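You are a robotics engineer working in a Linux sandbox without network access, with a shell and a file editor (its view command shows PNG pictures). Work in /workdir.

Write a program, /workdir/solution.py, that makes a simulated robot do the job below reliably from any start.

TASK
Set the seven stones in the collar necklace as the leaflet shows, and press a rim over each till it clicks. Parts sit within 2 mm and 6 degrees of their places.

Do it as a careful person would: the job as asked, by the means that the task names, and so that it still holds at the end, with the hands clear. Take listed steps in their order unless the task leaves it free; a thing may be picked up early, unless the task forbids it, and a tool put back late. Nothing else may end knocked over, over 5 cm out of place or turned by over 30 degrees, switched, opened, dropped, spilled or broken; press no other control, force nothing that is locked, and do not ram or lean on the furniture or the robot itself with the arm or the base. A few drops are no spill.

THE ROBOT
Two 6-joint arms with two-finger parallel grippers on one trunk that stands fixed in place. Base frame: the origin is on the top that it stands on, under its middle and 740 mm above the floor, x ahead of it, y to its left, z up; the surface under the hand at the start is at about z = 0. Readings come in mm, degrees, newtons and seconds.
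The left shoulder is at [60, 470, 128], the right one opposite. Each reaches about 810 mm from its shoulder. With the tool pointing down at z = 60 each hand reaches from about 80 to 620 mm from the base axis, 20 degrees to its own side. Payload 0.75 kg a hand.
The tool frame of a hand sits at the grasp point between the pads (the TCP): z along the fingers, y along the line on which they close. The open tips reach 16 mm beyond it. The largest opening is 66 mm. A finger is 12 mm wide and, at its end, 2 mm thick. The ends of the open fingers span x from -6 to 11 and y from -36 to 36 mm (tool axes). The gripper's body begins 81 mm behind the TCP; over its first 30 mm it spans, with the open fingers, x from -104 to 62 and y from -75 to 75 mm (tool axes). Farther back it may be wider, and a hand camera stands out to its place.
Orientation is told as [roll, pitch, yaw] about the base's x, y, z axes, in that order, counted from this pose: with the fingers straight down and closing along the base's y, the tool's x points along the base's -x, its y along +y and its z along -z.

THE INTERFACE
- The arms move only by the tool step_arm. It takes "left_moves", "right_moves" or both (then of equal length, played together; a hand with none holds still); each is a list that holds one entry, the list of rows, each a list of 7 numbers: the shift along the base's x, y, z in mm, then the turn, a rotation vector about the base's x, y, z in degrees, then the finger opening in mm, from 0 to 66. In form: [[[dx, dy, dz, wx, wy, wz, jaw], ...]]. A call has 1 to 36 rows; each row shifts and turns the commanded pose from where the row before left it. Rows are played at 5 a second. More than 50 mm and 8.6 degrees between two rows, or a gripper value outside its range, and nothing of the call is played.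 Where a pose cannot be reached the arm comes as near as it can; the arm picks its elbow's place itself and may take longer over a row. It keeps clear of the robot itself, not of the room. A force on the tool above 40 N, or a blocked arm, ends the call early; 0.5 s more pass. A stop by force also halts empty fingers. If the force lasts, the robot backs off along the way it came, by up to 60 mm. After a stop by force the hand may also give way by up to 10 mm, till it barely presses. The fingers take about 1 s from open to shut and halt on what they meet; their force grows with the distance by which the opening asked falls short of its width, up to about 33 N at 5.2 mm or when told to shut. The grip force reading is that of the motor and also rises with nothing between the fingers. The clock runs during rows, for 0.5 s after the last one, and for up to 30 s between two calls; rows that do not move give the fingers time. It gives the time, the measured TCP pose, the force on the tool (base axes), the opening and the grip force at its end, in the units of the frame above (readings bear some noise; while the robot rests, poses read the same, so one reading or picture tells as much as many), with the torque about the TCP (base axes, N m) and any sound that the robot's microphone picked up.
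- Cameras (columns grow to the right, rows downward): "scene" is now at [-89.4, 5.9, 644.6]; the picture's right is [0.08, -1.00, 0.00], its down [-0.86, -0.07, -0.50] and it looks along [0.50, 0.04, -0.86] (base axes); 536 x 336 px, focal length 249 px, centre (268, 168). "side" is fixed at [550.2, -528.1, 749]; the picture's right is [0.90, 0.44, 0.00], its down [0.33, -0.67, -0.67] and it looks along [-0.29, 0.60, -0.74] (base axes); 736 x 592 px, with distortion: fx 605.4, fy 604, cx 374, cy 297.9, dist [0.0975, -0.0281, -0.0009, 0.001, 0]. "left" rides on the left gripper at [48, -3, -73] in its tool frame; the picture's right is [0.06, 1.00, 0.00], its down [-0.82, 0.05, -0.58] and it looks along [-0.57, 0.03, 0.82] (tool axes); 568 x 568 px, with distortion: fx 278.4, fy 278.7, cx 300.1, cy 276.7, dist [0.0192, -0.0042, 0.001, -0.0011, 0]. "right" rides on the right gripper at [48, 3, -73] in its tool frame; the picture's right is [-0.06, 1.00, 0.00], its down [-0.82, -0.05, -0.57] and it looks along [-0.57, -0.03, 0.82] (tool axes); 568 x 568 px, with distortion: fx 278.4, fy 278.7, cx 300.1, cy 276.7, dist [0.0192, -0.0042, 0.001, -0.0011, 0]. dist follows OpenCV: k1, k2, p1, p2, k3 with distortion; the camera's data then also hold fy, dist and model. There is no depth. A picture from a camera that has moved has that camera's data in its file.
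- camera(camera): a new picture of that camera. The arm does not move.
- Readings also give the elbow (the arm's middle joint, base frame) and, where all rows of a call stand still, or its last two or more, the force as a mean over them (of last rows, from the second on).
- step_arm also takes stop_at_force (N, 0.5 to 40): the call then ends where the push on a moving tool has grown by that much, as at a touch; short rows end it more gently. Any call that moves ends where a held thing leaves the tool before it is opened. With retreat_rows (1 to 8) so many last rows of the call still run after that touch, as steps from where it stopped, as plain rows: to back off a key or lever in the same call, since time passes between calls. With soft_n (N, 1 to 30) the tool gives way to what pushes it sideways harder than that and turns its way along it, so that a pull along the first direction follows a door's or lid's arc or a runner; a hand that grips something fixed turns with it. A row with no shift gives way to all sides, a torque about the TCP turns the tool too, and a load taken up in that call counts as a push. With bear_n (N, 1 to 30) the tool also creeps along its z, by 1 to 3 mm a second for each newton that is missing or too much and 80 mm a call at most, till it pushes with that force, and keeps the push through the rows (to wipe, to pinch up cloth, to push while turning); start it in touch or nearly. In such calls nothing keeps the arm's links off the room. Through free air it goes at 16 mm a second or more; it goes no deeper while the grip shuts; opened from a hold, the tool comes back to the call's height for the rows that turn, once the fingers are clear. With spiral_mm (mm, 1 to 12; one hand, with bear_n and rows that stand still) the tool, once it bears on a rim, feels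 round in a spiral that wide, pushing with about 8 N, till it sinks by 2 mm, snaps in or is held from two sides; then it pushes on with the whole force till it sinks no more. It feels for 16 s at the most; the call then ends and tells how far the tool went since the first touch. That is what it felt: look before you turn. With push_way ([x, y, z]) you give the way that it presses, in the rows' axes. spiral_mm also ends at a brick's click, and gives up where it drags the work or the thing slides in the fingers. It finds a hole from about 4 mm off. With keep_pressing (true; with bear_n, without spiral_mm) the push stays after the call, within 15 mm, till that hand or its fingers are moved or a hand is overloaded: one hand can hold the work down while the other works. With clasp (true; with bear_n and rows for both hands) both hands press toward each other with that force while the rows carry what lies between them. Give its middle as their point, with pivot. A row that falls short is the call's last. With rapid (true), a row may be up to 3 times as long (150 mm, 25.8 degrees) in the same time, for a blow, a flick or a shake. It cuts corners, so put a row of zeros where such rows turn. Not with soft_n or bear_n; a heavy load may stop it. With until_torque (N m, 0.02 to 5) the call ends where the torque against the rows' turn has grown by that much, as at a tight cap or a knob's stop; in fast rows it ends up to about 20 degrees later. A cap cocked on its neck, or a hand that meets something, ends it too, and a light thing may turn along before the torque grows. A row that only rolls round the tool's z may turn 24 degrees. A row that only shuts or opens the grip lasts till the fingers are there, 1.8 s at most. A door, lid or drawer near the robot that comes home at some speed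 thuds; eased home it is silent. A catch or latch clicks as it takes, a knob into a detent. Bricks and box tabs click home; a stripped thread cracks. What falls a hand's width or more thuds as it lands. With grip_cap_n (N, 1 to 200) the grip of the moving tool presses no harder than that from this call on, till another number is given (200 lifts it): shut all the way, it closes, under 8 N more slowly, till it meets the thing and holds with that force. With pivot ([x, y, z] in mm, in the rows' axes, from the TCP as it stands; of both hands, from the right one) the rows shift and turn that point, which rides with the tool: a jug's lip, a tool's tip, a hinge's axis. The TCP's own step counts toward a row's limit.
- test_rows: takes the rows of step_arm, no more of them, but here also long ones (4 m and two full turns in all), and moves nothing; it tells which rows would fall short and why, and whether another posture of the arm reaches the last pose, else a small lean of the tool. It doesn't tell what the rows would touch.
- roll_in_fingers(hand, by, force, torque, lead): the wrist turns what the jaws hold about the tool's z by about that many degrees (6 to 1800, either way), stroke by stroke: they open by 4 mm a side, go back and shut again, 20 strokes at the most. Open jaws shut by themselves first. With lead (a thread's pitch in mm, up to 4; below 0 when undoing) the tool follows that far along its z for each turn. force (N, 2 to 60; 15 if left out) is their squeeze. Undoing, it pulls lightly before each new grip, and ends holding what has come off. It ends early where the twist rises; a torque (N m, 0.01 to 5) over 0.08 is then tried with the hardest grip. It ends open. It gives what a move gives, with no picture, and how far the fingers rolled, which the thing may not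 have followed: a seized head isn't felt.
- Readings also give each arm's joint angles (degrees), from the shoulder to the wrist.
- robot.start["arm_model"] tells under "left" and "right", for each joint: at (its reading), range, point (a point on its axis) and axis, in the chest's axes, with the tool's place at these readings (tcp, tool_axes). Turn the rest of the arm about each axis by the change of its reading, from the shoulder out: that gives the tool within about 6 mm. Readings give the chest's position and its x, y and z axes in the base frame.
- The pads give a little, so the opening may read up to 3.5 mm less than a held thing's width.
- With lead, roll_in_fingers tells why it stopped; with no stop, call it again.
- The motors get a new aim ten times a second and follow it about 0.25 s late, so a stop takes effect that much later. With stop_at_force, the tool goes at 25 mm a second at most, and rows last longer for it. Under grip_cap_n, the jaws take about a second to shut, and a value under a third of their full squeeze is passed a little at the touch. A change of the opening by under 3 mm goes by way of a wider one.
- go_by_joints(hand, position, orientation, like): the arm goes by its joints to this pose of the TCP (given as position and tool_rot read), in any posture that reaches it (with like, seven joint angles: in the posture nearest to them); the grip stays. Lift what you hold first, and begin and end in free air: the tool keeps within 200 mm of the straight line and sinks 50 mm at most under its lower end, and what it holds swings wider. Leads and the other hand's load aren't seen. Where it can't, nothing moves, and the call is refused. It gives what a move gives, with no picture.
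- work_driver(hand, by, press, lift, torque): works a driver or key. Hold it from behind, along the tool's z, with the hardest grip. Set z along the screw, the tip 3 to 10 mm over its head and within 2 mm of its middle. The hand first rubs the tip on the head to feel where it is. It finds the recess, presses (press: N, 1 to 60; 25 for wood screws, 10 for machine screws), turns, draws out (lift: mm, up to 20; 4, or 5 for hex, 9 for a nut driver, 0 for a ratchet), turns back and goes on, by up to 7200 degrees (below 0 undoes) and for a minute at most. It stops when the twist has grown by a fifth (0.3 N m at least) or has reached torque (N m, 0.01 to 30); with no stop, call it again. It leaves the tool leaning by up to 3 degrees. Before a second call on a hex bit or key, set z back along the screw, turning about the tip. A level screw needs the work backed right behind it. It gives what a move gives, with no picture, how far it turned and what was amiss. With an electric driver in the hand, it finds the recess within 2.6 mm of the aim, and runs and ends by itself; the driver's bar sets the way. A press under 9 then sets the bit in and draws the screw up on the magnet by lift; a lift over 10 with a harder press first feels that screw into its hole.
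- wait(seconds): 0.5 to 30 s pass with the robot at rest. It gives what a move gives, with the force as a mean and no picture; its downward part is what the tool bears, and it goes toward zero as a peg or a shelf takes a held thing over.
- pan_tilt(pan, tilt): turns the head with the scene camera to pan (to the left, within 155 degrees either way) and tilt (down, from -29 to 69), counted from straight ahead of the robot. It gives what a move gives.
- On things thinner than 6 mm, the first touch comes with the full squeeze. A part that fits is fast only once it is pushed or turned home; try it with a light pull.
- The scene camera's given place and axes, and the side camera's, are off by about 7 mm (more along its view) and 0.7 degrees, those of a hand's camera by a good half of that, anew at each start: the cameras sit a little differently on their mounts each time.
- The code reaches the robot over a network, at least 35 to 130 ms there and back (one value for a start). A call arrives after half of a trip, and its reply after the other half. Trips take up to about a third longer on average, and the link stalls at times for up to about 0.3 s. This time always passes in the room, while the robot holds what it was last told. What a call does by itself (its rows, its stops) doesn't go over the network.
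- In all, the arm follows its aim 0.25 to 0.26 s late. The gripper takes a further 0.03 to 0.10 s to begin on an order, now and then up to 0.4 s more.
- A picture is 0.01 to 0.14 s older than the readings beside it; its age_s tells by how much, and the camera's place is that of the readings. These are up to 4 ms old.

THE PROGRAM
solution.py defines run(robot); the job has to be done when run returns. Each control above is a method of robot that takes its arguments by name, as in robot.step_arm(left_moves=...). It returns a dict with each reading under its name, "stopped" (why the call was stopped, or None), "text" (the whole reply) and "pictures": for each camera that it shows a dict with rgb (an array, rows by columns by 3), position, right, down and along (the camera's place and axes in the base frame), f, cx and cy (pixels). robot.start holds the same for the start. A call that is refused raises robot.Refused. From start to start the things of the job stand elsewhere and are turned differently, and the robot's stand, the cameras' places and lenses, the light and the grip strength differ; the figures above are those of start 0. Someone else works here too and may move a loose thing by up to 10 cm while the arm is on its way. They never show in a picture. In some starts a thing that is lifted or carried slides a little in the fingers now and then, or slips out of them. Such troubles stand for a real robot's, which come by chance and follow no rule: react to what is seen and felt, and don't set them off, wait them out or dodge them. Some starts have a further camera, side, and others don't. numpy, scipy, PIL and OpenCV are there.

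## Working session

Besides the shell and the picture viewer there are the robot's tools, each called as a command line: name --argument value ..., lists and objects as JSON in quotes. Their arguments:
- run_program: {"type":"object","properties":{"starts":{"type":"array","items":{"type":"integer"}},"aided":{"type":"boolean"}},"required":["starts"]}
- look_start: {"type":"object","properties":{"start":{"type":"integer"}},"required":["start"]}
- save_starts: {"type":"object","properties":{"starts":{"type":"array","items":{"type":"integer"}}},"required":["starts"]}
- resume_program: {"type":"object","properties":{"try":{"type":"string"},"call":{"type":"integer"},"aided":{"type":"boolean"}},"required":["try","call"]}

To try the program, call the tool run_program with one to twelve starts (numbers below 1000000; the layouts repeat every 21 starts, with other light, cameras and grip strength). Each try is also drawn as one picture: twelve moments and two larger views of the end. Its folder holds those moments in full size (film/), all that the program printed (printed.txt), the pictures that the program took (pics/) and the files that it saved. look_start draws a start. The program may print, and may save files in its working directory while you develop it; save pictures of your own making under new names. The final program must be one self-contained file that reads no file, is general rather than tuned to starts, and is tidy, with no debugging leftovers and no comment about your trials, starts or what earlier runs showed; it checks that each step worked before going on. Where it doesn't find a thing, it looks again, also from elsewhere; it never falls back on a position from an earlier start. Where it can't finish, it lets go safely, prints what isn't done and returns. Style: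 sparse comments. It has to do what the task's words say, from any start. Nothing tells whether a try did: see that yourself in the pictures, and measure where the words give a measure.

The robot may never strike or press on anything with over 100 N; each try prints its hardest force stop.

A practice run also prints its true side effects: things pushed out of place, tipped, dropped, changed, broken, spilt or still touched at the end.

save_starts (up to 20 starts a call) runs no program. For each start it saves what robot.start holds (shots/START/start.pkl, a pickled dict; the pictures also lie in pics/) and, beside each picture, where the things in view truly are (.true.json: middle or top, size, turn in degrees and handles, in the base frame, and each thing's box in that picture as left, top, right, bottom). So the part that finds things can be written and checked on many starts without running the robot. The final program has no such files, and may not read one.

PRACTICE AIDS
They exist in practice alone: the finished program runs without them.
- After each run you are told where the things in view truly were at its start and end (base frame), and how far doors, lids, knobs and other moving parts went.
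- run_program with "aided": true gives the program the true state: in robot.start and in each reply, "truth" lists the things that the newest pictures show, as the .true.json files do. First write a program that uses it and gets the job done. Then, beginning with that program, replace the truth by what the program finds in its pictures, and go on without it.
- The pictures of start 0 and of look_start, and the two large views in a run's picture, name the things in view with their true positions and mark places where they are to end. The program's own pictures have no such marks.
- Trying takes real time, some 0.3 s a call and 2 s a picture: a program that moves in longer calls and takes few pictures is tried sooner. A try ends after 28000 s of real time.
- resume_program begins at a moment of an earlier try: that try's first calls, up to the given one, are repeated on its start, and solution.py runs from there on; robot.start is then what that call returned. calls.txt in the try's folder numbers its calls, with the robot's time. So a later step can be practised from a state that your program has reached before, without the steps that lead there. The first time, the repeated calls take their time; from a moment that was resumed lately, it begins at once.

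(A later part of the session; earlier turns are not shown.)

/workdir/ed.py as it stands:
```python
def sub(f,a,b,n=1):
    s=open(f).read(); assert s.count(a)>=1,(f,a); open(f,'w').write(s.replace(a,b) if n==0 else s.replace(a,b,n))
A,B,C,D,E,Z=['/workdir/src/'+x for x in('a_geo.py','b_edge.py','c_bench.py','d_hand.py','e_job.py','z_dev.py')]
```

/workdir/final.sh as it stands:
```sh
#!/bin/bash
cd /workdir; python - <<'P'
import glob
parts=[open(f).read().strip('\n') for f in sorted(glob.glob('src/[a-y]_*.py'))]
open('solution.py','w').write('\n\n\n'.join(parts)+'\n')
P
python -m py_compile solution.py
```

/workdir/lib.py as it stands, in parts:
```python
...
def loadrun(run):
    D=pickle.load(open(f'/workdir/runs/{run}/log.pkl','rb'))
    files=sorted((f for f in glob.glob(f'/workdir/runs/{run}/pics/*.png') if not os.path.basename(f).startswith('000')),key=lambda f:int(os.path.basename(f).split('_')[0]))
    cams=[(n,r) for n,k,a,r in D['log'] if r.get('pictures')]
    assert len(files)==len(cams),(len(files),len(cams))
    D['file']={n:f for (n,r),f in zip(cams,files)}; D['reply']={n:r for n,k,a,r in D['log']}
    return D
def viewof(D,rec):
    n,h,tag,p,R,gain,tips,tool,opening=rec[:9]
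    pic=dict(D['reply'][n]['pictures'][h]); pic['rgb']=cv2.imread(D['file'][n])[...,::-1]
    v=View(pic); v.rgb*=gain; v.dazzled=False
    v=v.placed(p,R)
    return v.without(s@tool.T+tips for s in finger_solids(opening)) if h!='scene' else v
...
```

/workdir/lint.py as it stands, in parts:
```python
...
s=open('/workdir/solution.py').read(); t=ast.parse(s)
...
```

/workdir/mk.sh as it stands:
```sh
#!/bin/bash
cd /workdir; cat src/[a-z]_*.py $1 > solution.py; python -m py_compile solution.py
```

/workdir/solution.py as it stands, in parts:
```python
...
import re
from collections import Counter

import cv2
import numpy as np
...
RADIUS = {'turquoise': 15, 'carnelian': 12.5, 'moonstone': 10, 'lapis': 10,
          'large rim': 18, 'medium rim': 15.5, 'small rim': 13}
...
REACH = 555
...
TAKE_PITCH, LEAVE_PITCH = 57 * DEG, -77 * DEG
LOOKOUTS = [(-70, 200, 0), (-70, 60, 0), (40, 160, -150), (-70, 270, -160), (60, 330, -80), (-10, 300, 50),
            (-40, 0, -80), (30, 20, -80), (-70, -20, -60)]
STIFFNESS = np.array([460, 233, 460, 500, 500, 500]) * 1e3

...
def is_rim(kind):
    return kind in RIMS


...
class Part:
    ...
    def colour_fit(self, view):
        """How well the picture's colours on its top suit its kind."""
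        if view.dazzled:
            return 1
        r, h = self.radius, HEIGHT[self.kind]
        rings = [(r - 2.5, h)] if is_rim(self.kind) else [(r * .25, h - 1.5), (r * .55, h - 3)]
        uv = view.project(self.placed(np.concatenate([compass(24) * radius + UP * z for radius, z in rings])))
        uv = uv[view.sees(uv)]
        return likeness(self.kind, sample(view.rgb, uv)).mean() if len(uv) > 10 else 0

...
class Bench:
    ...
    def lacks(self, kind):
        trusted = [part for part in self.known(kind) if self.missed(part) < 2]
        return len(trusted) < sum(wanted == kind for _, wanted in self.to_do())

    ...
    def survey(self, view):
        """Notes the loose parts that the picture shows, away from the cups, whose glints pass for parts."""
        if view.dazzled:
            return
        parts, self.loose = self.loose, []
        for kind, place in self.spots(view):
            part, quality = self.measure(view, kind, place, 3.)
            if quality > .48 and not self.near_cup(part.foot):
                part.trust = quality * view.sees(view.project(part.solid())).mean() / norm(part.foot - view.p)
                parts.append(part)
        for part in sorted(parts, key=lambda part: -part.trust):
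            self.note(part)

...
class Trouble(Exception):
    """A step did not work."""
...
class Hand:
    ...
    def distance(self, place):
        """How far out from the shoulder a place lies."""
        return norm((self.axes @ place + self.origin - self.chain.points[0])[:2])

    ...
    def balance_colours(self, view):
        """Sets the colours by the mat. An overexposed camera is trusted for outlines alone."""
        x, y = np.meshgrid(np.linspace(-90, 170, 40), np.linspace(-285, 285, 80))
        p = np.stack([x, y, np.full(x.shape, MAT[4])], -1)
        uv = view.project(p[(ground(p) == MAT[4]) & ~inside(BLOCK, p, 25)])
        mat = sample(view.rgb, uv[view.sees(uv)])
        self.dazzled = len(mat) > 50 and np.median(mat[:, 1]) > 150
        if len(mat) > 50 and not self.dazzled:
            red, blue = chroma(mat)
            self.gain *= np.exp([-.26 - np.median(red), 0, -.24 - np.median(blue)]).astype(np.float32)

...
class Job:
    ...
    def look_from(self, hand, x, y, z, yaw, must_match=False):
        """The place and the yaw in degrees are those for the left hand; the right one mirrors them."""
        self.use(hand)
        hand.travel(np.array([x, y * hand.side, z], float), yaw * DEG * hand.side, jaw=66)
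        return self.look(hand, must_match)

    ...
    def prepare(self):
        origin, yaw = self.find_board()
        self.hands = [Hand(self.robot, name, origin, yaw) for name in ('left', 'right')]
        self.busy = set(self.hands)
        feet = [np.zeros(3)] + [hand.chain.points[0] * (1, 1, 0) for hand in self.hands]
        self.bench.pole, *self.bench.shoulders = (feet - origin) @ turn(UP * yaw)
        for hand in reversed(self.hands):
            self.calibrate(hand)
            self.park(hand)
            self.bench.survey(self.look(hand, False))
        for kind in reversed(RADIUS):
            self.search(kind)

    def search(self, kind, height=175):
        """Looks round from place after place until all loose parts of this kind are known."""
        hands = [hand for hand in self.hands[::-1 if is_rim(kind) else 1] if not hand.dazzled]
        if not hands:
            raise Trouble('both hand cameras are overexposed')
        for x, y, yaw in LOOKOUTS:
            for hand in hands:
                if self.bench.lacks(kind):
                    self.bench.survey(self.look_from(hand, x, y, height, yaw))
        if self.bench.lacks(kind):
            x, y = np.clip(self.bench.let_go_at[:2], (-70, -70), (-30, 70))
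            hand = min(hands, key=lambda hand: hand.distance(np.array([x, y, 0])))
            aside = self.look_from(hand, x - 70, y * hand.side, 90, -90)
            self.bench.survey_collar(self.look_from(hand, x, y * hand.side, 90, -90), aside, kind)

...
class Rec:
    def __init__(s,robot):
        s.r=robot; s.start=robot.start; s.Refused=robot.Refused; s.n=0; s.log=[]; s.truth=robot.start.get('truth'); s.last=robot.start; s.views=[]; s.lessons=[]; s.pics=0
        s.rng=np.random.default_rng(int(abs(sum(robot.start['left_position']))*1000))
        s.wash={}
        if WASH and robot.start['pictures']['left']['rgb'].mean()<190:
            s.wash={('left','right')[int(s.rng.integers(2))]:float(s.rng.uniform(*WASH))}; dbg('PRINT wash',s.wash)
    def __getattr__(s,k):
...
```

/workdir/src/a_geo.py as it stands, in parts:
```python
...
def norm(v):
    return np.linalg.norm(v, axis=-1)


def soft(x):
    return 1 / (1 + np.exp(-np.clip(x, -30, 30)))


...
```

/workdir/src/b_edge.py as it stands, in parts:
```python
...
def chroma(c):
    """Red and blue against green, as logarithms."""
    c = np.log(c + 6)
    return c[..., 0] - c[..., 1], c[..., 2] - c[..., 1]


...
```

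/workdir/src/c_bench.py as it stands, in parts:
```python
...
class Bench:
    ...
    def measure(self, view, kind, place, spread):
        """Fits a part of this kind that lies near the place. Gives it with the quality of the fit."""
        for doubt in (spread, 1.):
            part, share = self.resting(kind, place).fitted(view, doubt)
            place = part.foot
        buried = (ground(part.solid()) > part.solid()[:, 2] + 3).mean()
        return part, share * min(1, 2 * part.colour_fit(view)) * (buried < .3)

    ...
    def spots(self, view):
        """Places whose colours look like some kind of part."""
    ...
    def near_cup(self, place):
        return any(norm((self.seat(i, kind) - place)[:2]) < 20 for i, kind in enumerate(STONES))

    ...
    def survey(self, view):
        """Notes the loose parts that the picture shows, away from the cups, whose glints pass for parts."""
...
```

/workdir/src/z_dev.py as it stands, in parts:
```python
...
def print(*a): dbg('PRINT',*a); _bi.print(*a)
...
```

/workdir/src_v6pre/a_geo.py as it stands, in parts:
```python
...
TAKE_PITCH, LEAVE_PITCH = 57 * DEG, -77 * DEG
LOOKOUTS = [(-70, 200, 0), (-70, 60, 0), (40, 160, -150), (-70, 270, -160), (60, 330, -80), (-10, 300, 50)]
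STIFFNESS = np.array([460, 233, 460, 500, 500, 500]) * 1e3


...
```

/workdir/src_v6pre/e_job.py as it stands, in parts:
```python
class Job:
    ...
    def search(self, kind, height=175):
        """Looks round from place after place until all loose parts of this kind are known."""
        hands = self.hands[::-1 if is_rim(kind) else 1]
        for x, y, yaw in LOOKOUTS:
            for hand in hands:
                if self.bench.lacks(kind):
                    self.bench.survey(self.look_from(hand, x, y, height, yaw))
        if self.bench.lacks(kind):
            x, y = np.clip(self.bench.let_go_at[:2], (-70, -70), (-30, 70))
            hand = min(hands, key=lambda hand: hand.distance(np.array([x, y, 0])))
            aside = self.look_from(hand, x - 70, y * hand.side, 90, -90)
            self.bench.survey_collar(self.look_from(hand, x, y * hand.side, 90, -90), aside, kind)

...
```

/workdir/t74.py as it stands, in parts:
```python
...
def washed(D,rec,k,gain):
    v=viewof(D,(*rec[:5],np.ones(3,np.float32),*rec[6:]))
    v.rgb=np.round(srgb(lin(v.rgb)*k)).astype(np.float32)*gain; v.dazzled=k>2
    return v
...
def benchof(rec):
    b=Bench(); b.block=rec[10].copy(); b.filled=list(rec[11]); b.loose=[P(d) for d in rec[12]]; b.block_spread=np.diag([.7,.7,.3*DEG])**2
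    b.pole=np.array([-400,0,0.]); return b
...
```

View /workdir/pics/x.png

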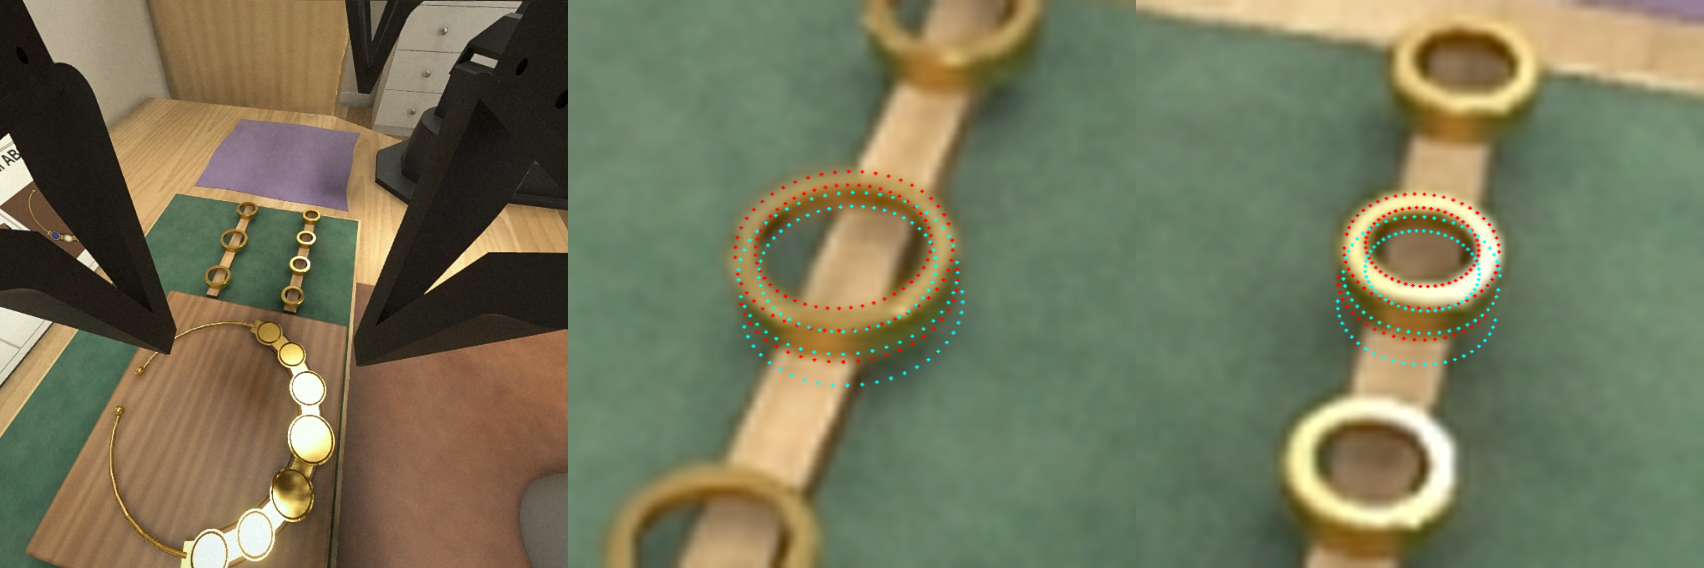

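```bash
cd /workdir; cat > t77.py <<'E'
from t74 import *
import lib
_lk=lib.likeness
def lk(kind,c):
    if kind=='carnelian':
        red,blue=chroma(c); return soft((red+.3*soft((c[...,0]-248)/2)-.62)/.08)
    return _lk(kind,c)
lib.likeness=lk
S=defaultdict(list)
runs=sorted(glob.glob('runs/024_start*'))
for k in map(float,sys.argv[1:]):
  for run in runs[:8]:
    D=loadrun(run[5:]); V=D['views']
    for rec in V[:14]:
        if rec[2] in('calibrate','search') and abs(rec[6][1])>150:
            v=viewof(D,rec); w=washed(D,rec,k,np.ones(3,np.float32)); w.dazzled=False; b=benchof(rec)
            b.loose=[]; b.survey(v); A=b.loose; b.loose=[]
            C=[(*b.measure(w,kind,pl,3.),) for kind,pl in b.spots(w)]
            for a in A:
                S[k,'true '+a.kind].append(max([q for p,q in C if p.kind==a.kind and norm(p.foot-a.foot)<2.5],default=0))
                wrong=max([q for p,q in C if p.kind!=a.kind and norm(p.foot-a.foot)<12],default=0)
                if wrong>max(.48,S[k,'true '+a.kind][-1]): print(k,run[5:],rec[0],'outvoted',a.kind,[(p.kind,round(q,2)) for p,q in C if norm(p.foot-a.foot)<12 and q>.4])
            for p,q in C:
                if q>.45 and not b.near_cup(p.foot) and all(norm((p.foot-a.foot)[:2])>12 for a in A): S[k,'false '+p.kind].append(q)
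for n in sorted(S): a=np.array(S[n]); print(n,len(a),np.percentile(a,[0,10,25,50,75,90,100]))
E
(python t77.py 3 8 > /tmp/k2 & python t77.py 5.5 > /tmp/k4; wait); cut -c1-220 /tmp/k2 /tmp/k4
```

```text
3.0 024_start85 23 outvoted medium rim [('moonstone', np.float32(0.67)), ('moonstone', np.float64(0.78))]
8.0 024_start79 11 outvoted small rim [('moonstone', np.float64(0.59)), ('moonstone', np.float64(0.5))]
8.0 024_start79 11 outvoted small rim [('moonstone', np.float64(0.53))]
8.0 024_start79 11 outvoted small rim [('moonstone', np.float64(0.66)), ('large rim', np.float64(0.41))]
8.0 024_start79 11 outvoted medium rim [('moonstone', np.float64(0.78))]
8.0 024_start79 11 outvoted large rim [('small rim', np.float64(0.64)), ('moonstone', np.float64(0.64)), ('small rim', np.float64(0.61))]
8.0 024_start79 23 outvoted small rim [('moonstone', np.float32(0.65)), ('moonstone', np.float64(0.55))]
8.0 024_start79 23 outvoted large rim [('small rim', np.float64(0.53)), ('moonstone', np.float64(0.75)), ('small rim', np.float64(0.58))]
8.0 024_start79 23 outvoted medium rim [('moonstone', np.float64(0.92))]
8.0 024_start79 23 outvoted medium rim [('large rim', np.float64(0.66)), ('moonstone', np.float64(0.8))]
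8.0 024_start80 11 outvoted small rim [('moonstone', np.float64(0.56))]
8.0 024_start80 11 outvoted small rim [('moonstone', np.float64(0.53))]
8.0 024_start80 11 outvoted small rim [('moonstone', np.float64(0.58))]
8.0 024_start80 11 outvoted small rim [('moonstone', np.float32(0.62))]
8.0 024_start80 11 outvoted medium rim [('moonstone', np.float64(0.83))]
8.0 024_start80 11 outvoted large rim [('small rim', np.float64(0.41)), ('small rim', np.float64(0.55)), ('moonstone', np.float64(0.78)), ('small rim', np.float64(0.63))]
8.0 024_start80 23 outvoted small rim [('moonstone', np.float64(0.75))]
8.0 024_start80 23 outvoted medium rim [('moonstone', np.float64(0.83))]
8.0 024_start80 23 outvoted medium rim [('moonstone', np.float64(0.7))]
8.0 024_start81 11 outvoted small rim [('moonstone', np.float64(0.64))]
8.0 024_start81 11 outvoted medium rim [('moonstone', np.float32(0.67)), ('moonstone', np.float64(0.91))]
8.0 024_start81 11 outvoted small rim [('moonstone', np.float64(0.75))]
8.0 024_start81 23 outvoted large rim [('small rim', np.float64(0.6))]
8.0 024_start81 23 outvoted medium rim [('moonstone', np.float32(0.85)), ('moonstone', np.float32(0.88))]
8.0 024_start82 11 outvoted large rim [('small rim', np.float64(0.4)), ('small rim', np.float64(0.63))]
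8.0 024_start82 11 outvoted medium rim [('moonstone', np.float64(0.78)), ('large rim', np.float64(0.62)), ('medium rim', np.float64(0.75)), ('moonstone', np.float64(0.78)), ('medium rim', np.float64(0.74))]
8.0 024_start82 23 outvoted medium rim [('moonstone', np.float32(0.71)), ('large rim', np.float64(0.68)), ('small rim', np.float64(0.45)), ('small rim', np.float32(0.55)), ('moonstone', np.float64(0.78)), ('small rim', n
8.0 024_start84 11 outvoted medium rim [('moonstone', np.float64(0.7)), ('large rim', np.float64(0.56)), ('moonstone', np.float64(0.72)), ('medium rim', np.float64(0.64))]
8.0 024_start84 11 outvoted large rim [('moonstone', np.float64(0.67)), ('small rim', np.float64(0.59))]
8.0 024_start84 23 outvoted medium rim [('moonstone', np.float64(0.64)), ('small rim', np.float64(0.49)), ('moonstone', np.float64(0.64))]
8.0 024_start85 11 outvoted small rim [('moonstone', np.float64(0.48)), ('small rim', np.float64(0.68)), ('moonstone', np.float64(0.53)), ('small rim', np.float64(0.7))]
8.0 024_start85 11 outvoted small rim [('medium rim', np.float64(0.59))]
8.0 024_start85 11 outvoted medium rim [('moonstone', np.float64(0.95))]
8.0 024_start85 11 outvoted large rim [('small rim', np.float64(0.58)), ('moonstone', np.float64(0.5))]
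8.0 024_start85 23 outvoted medium rim [('moonstone', np.float64(0.91))]
8.0 024_start85 23 outvoted medium rim [('moonstone', np.float64(0.64))]
8.0 024_start85 23 outvoted large rim [('moonstone', np.float64(0.72))]
8.0 024_start86 11 outvoted small rim [('moonstone', np.float64(0.48))]
8.0 024_start86 11 outvoted small rim [('moonstone', np.float64(0.53))]
8.0 024_start86 11 outvoted large rim [('small rim', np.float64(0.63)), ('moonstone', np.float64(0.69)), ('small rim', np.float64(0.62))]
8.0 024_start86 11 outvoted medium rim [('moonstone', np.float64(0.88)), ('moonstone', np.float64(0.88))]
8.0 024_start86 23 outvoted medium rim [('moonstone', np.float64(0.8)), ('small rim', np.float32(0.44))]
8.0 024_start86 23 outvoted large rim [('moonstone', np.float64(0.7)), ('small rim', np.float64(0.41))]
8.0 024_start87 11 outvoted small rim [('moonstone', np.float64(0.53)), ('moonstone', np.float64(0.55))]
8.0 024_start87 11 outvoted small rim [('moonstone', np.float64(0.61))]
8.0 024_start87 11 outvoted small rim [('moonstone', np.float64(0.56))]
8.0 024_start87 11 outvoted large rim [('small rim', np.float64(0.64)), ('small rim', np.float64(0.59))]
8.0 024_start87 11 outvoted medium rim [('moonstone', np.float32(0.42)), ('moonstone', np.float32(0.79))]
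8.0 024_start87 23 outvoted small rim [('moonstone', np.float64(0.56))]
8.0 024_start87 23 outvoted large rim [('small rim', np.float64(0.5)), ('small rim', np.float64(0.45))]
8.0 024_start87 23 outvoted medium rim [('moonstone', np.float32(0.85)), ('moonstone', np.float32(0.85))]
8.0 024_start87 23 outvoted medium rim [('moonstone', np.float32(0.83))]
(3.0, 'false medium rim') 3 [0.47 0.48 0.49 0.52 0.52 0.53 0.53]
(3.0, 'false moonstone') 138 [0.45 0.47 0.47 0.5  0.63 0.93 0.95]
(3.0, 'false small rim') 37 [0.46 0.47 0.47 0.49 0.57 0.6  0.66]
(3.0, 'true carnelian') 24 [0.91 0.96 0.98 1.   1.   1.   1.  ]
(3.0, 'true lapis') 32 [0.84 0.89 0.93 0.95 0.98 1.   1.  ]
(3.0, 'true large rim') 16 [0.   0.75 0.8  0.81 0.83 0.86 0.86]
(3.0, 'true medium rim') 24 [0.   0.74 0.76 0.79 0.84 0.86 0.88]
(3.0, 'true moonstone') 32 [0.7  0.81 0.83 0.95 1.   1.   1.  ]
(3.0, 'true small rim') 64 [0.7  0.78 0.81 0.85 0.88 0.9  0.99]
(3.0, 'true turquoise') 16 [0.39 0.72 0.86 0.96 1.   1.   1.  ]
(8.0, 'false moonstone') 134 [0.45 0.45 0.47 0.48 0.53 0.59 0.67]
(8.0, 'false small rim') 12 [0.45 0.48 0.5  0.56 0.59 0.63 0.73]
(8.0, 'true carnelian') 24 [0.   0.08 0.28 0.72 0.99 1.   1.  ]
(8.0, 'true lapis') 32 [0.   0.   0.28 0.62 0.95 1.   1.  ]
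(8.0, 'true large rim') 16 [0.   0.   0.   0.   0.   0.38 0.83]
(8.0, 'true medium rim') 24 [0.   0.   0.   0.   0.16 0.8  0.9 ]
(8.0, 'true moonstone') 32 [0.   0.03 0.34 0.57 0.67 0.81 0.84]
(8.0, 'true small rim') 64 [0.   0.   0.   0.   0.8  0.87 0.93]
(8.0, 'true turquoise') 16 [0.   0.   0.   0.23 0.86 1.   1.  ]
5.5 024_start79 11 outvoted medium rim [('moonstone', np.float64(0.8)), ('moonstone', np.float64(0.78))]
5.5 024_start79 11 outvoted large rim [('small rim', np.float64(0.62)), ('moonstone', np.float32(0.42)), ('small rim', np.float64(0.62))]
5.5 024_start79 23 outvoted large rim [('small rim', np.float64(0.44)), ('moonstone', np.float64(0.8))]
5.5 024_start79 23 outvoted medium rim [('moonstone', np.float64(0.84)), ('small rim', np.float32(0.64)), ('moonstone', np.float64(0.84)), ('small rim', np.float32(0.42))]
5.5 024_start80 11 outvoted small rim [('moonstone', np.float64(0.58))]
5.5 024_start80 11 outvoted medium rim [('moonstone', np.float64(0.81)), ('small rim', np.float64(0.46)), ('moonstone', np.float64(0.81))]
5.5 024_start80 11 outvoted large rim [('moonstone', np.float64(0.8))]
5.5 024_start80 23 outvoted small rim [('moonstone', np.float64(0.66))]
5.5 024_start80 23 outvoted medium rim [('moonstone', np.float64(0.77)), ('small rim', np.float64(0.5)), ('moonstone', np.float64(0.78))]
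5.5 024_start80 23 outvoted large rim [('moonstone', np.float64(0.69)), ('small rim', np.float64(0.43))]
5.5 024_start80 23 outvoted medium rim [('moonstone', np.float64(0.8))]
5.5 024_start81 11 outvoted small rim [('medium rim', np.float64(0.52)), ('moonstone', np.float64(0.7)), ('medium rim', np.float64(0.55))]
5.5 024_start81 11 outvoted large rim [('small rim', np.float64(0.51)), ('small rim', np.float64(0.56))]
5.5 024_start81 23 outvoted medium rim [('moonstone', np.float32(0.7)), ('large rim', np.float64(0.69)), ('medium rim', np.float64(0.8)), ('moonstone', np.float32(0.65)), ('large rim', np.float64(0.7)), ('medium rim', np
5.5 024_start85 11 outvoted small rim [('moonstone', np.float64(0.72))]
5.5 024_start85 11 outvoted small rim [('moonstone', np.float64(0.56))]
5.5 024_start85 11 outvoted small rim [('moonstone', np.float64(0.61)), ('small rim', np.float64(0.72)), ('moonstone', np.float64(0.59)), ('small rim', np.float64(0.72))]
5.5 024_start85 11 outvoted small rim [('moonstone', np.float32(0.43)), ('medium rim', np.float64(0.56))]
5.5 024_start85 11 outvoted medium rim [('moonstone', np.float32(0.76)), ('moonstone', np.float32(0.82))]
5.5 024_start85 11 outvoted large rim [('small rim', np.float64(0.62)), ('moonstone', np.float32(0.41))]
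5.5 024_start85 23 outvoted small rim [('medium rim', np.float64(0.52)), ('small rim', np.float64(0.49)), ('moonstone', np.float64(0.66)), ('medium rim', np.float64(0.53)), ('small rim', np.float64(0.59))]
5.5 024_start85 23 outvoted medium rim [('moonstone', np.float64(0.86)), ('moonstone', np.float64(0.89))]
5.5 024_start85 23 outvoted medium rim [('moonstone', np.float64(0.81))]
5.5 024_start86 11 outvoted large rim [('small rim', np.float32(0.63)), ('small rim', np.float32(0.6))]
5.5 024_start86 11 outvoted medium rim [('moonstone', np.float64(0.84)), ('small rim', np.float32(0.47)), ('moonstone', np.float64(0.83)), ('medium rim', np.float64(0.7)), ('small rim', np.float64(0.62))]
5.5 024_start86 23 outvoted medium rim [('moonstone', np.float64(0.83)), ('large rim', np.float64(0.67)), ('medium rim', np.float32(0.56)), ('small rim', np.float64(0.55)), ('moonstone', np.float64(0.83)), ('large rim', 
5.5 024_start87 11 outvoted small rim [('moonstone', np.float64(0.58))]
5.5 024_start87 23 outvoted medium rim [('moonstone', np.float32(0.68)), ('large rim', np.float64(0.69)), ('small rim', np.float64(0.47)), ('moonstone', np.float32(0.81))]
(5.5, 'false medium rim') 4 [0.57 0.58 0.6  0.67 0.74 0.74 0.75]
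(5.5, 'false moonstone') 263 [0.45 0.45 0.47 0.48 0.53 0.84 0.95]
(5.5, 'false small rim') 28 [0.45 0.5  0.51 0.59 0.65 0.68 0.75]
(5.5, 'true carnelian') 24 [0.31 0.5  0.81 0.99 1.   1.   1.  ]
(5.5, 'true lapis') 32 [0.1  0.42 0.87 0.95 0.98 1.   1.  ]
(5.5, 'true large rim') 16 [0.   0.   0.   0.38 0.8  0.83 0.88]
(5.5, 'true medium rim') 24 [0.   0.   0.   0.72 0.78 0.83 0.87]
(5.5, 'true moonstone') 32 [0.   0.41 0.66 0.78 0.81 0.94 1.  ]
(5.5, 'true small rim') 64 [0.   0.   0.64 0.8  0.85 0.89 0.96]
(5.5, 'true turquoise') 16 [0.   0.   0.   0.94 0.99 1.   1.  ]
```

```bash
cd /workdir; python - <<'P'
from ed import *
def anyf(a,b):
    fs=[f for f in (A,B,C,D,E) if a in open(f).read()]; assert len(fs)==1,(a,fs); sub(fs[0],a,b)
anyf(""" (-10, 300, 50),
            (-40, 0, -80), (30, 20, -80), (-70, -20, -60)]
""",""" (-10, 300, 50)]
LOOKOUTS_ACROSS = [(-40, 0, -80), (-70, -20, -60), (30, 20, -80)]
""")
anyf('''        if view.dazzled:
            return
        parts, self.loose = self.loose, []
        for kind, place in self.spots(view):
''','''        known_rims = [(kind, part.foot) for part in self.loose for kind in RADIUS if is_rim(part.kind) and is_rim(kind)]
        parts, self.loose = self.loose, []
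        for kind, place in known_rims if view.dazzled else self.spots(view):
''')
anyf("""        hands = [hand for hand in self.hands[::-1 if is_rim(kind) else 1] if not hand.dazzled]
        if not hands:
            raise Trouble('both hand cameras are overexposed')
        for x, y, yaw in LOOKOUTS:
            for hand in hands:
                if self.bench.lacks(kind):
                    self.bench.survey(self.look_from(hand, x, y, height, yaw))
""","""        hands = self.hands[::-1 if is_rim(kind) else 1]
        tour = [(hand, *lookout) for lookout in LOOKOUTS_ACROSS for hand, other in (hands, hands[::-1]) if other.dazzled]
        for hand, x, y, yaw in tour + [(hand, *lookout) for lookout in LOOKOUTS for hand in hands]:
            if self.bench.lacks(kind):
                y += max(0, hand.distance(np.array([x, y * hand.side, 0])) - REACH + 35)
                self.bench.survey(self.look_from(hand, x, y, height, yaw))
""")
anyf("hand = min(hands, key=lambda hand: hand.distance(np.array([x, y, 0])))","hand = min(hands, key=lambda hand: (hand.dazzled, hand.distance(np.array([x, y, 0]))))")
anyf("np.median(mat[:, 1]) > 150","np.median(mat[:, 1]) > 165")
anyf("""        for kind in reversed(RADIUS):
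            self.search(kind)
""","""        for kind in reversed(RADIUS):
            self.search(kind)
        for hand in self.hands:
            if hand.dazzled:
                self.bench.survey(self.look_from(hand, -70, 200, 135, 0))
""")
sub(Z,"('left','right')[int(s.rng.integers(2))]","('left','right','right')[int(s.rng.integers(3))]")
P
./final.sh; python lint.py; awk 'length>120' solution.py; cat lint.py
```

```text
never read: ['run']
long [1097] lines 1365 triple blank 0
['# Boxes: x from, x to, y from, y to, top.', '# An edge set is (points, tangents, outward directions, looks).', '# Unknowns: dead bands, sag of the joints, sag of the shoulder by reach, offset of the commanded pose.', '# Unknowns: joint offsets, sag, local joint errors, tip shift and turn, board shift and turn.']
uv 0
looks 0
on_plane 0
        tour = [(hand, *lookout) for lookout in LOOKOUTS_ACROSS for hand, other in (hands, hands[::-1]) if other.dazzled]
import ast,collections,re
s=open('/workdir/solution.py').read(); t=ast.parse(s)
loads=collections.Counter(); stores=collections.Counter()
for n in ast.walk(t):
    if isinstance(n,ast.Name): (loads if isinstance(n.ctx,ast.Load) else stores)[n.id]+=1
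    if isinstance(n,ast.Attribute): (loads if isinstance(n.ctx,ast.Load) else stores)[n.attr]+=1
    if isinstance(n,(ast.FunctionDef,ast.ClassDef)): stores[n.name]+=1
    if isinstance(n,ast.alias): stores[(n.asname or n.name)]+=1
print('never read:',[k for k in stores if not loads[k] and not k.startswith('_')])
for f in ast.walk(t):
    if isinstance(f,ast.FunctionDef):
        L={n.id for n in ast.walk(f) if isinstance(n,ast.Name) and isinstance(n.ctx,ast.Load)}
        S={n.id for n in ast.walk(f) if isinstance(n,ast.Name) and isinstance(n.ctx,ast.Store)}|{a.arg for a in f.args.args}
        if S-L-{'_','self'}: print(f.name,'unused',S-L-{'_','self'})
print('long',[i+1 for i,l in enumerate(s.splitlines()) if len(l)>120], 'lines',len(s.splitlines()), 'triple blank',len(re.findall(r'\n{4,}',s)))
print([l.strip() for l in s.splitlines() if '#' in l])
for k in ('uv','looks','on_plane'): print(k,len(re.findall(r'\.'+k+r'\b',s)))
```

```bash
cd /workdir; python - <<'P'
from ed import *
sub(E,"""        tour = [(hand, *lookout) for lookout in LOOKOUTS_ACROSS for hand, other in (hands, hands[::-1]) if other.dazzled]
        for hand, x, y, yaw in tour + [(hand, *lookout) for lookout in LOOKOUTS for hand in hands]:
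""","""        helpers = [hand for hand, other in (hands, hands[::-1]) if other.dazzled]
        for (x, y, yaw), hand in [*product(LOOKOUTS_ACROSS, helpers), *product(LOOKOUTS, hands)]:
""")
sub(A,"from collections import Counter\n","from collections import Counter\nfrom itertools import product\n")
sub(C,'''        """Notes the loose parts that the picture shows, away from the cups, whose glints pass for parts."""
''','''        """Notes the loose parts away from the cups, whose glints pass for parts. Overexposed, it only sizes rims."""
''')
P
./final.sh; python lint.py | head -3; diff <(cat src_v5/[a-y]_*.py) <(cat src/[a-y]_*.py); ./mk.sh; grep -n "^WASH\|^DROP" solution.py
```

```text
never read: ['run']
long [] lines 1366 triple blank 0
['# Boxes: x from, x to, y from, y to, top.', '# An edge set is (points, tangents, outward directions, looks).', '# Unknowns: dead bands, sag of the joints, sag of the shoulder by reach, offset of the commanded pose.', '# Unknowns: joint offsets, sag, local joint errors, tip shift and turn, board shift and turn.']
9a10
> from itertools import product
46a48
> LOOKOUTS_ACROSS = [(-40, 0, -80), (-70, -20, -60), (30, 20, -80)]
102a105
>         self.dazzled = False
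257c260
<         return soft((-red_b - .06) / .03) * soft((red_a - .08) / .03)
---
>         return soft((-red_b - .06) / .03) * np.maximum(soft((red_a - .08) / .03), soft((a[..., 0] - 238) / 4))
420a424,425
>         if view.dazzled:
>             return 1
600c605,606
<         """Notes the loose parts that the picture shows, away from the cups, whose glints pass for parts."""
---
>         """Notes the loose parts away from the cups, whose glints pass for parts. Overexposed, it only sizes rims."""
>         known_rims = [(kind, part.foot) for part in self.loose for kind in RADIUS if is_rim(part.kind) and is_rim(kind)]
602c608
<         for kind, place in self.spots(view):
---
>         for kind, place in known_rims if view.dazzled else self.spots(view):
733c739
<         self.gain = np.ones(3, np.float32)
---
>         self.gain, self.dazzled = np.ones(3, np.float32), False
948a955
>         view.dazzled = self.dazzled
986a994
>         """Sets the colours by the mat. An overexposed camera is trusted for outlines alone."""
990,991c998,1001
<         red, blue = chroma(sample(view.rgb, uv[view.sees(uv)]))
<         if len(red) > 50:
---
>         mat = sample(view.rgb, uv[view.sees(uv)])
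>         self.dazzled = len(mat) > 50 and np.median(mat[:, 1]) > 165
>         if len(mat) > 50 and not self.dazzled:
>             red, blue = chroma(mat)
999a1010
>             view.rgb *= min(1, 45 / (np.median(view.rgb[view.free == 0]) + 1))
1079a1091,1093
>         for hand in self.hands:
>             if hand.dazzled:
>                 self.bench.survey(self.look_from(hand, -70, 200, 135, 0))
1084,1087c1098,1102
<         for x, y, yaw in LOOKOUTS:
<             for hand in hands:
<                 if self.bench.lacks(kind):
<                     self.bench.survey(self.look_from(hand, x, y, height, yaw))
---
>         helpers = [hand for hand, other in (hands, hands[::-1]) if other.dazzled]
>         for (x, y, yaw), hand in [*product(LOOKOUTS_ACROSS, helpers), *product(LOOKOUTS, hands)]:
>             if self.bench.lacks(kind):
>                 y += max(0, hand.distance(np.array([x, y * hand.side, 0])) - REACH + 35)
>                 self.bench.survey(self.look_from(hand, x, y, height, yaw))
1090c1105
<             hand = min(hands, key=lambda hand: hand.distance(np.array([x, y, 0])))
---
>             hand = min(hands, key=lambda hand: (hand.dazzled, hand.distance(np.array([x, y, 0]))))
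1371:DROP=0
1372:WASH=(3,8)
```

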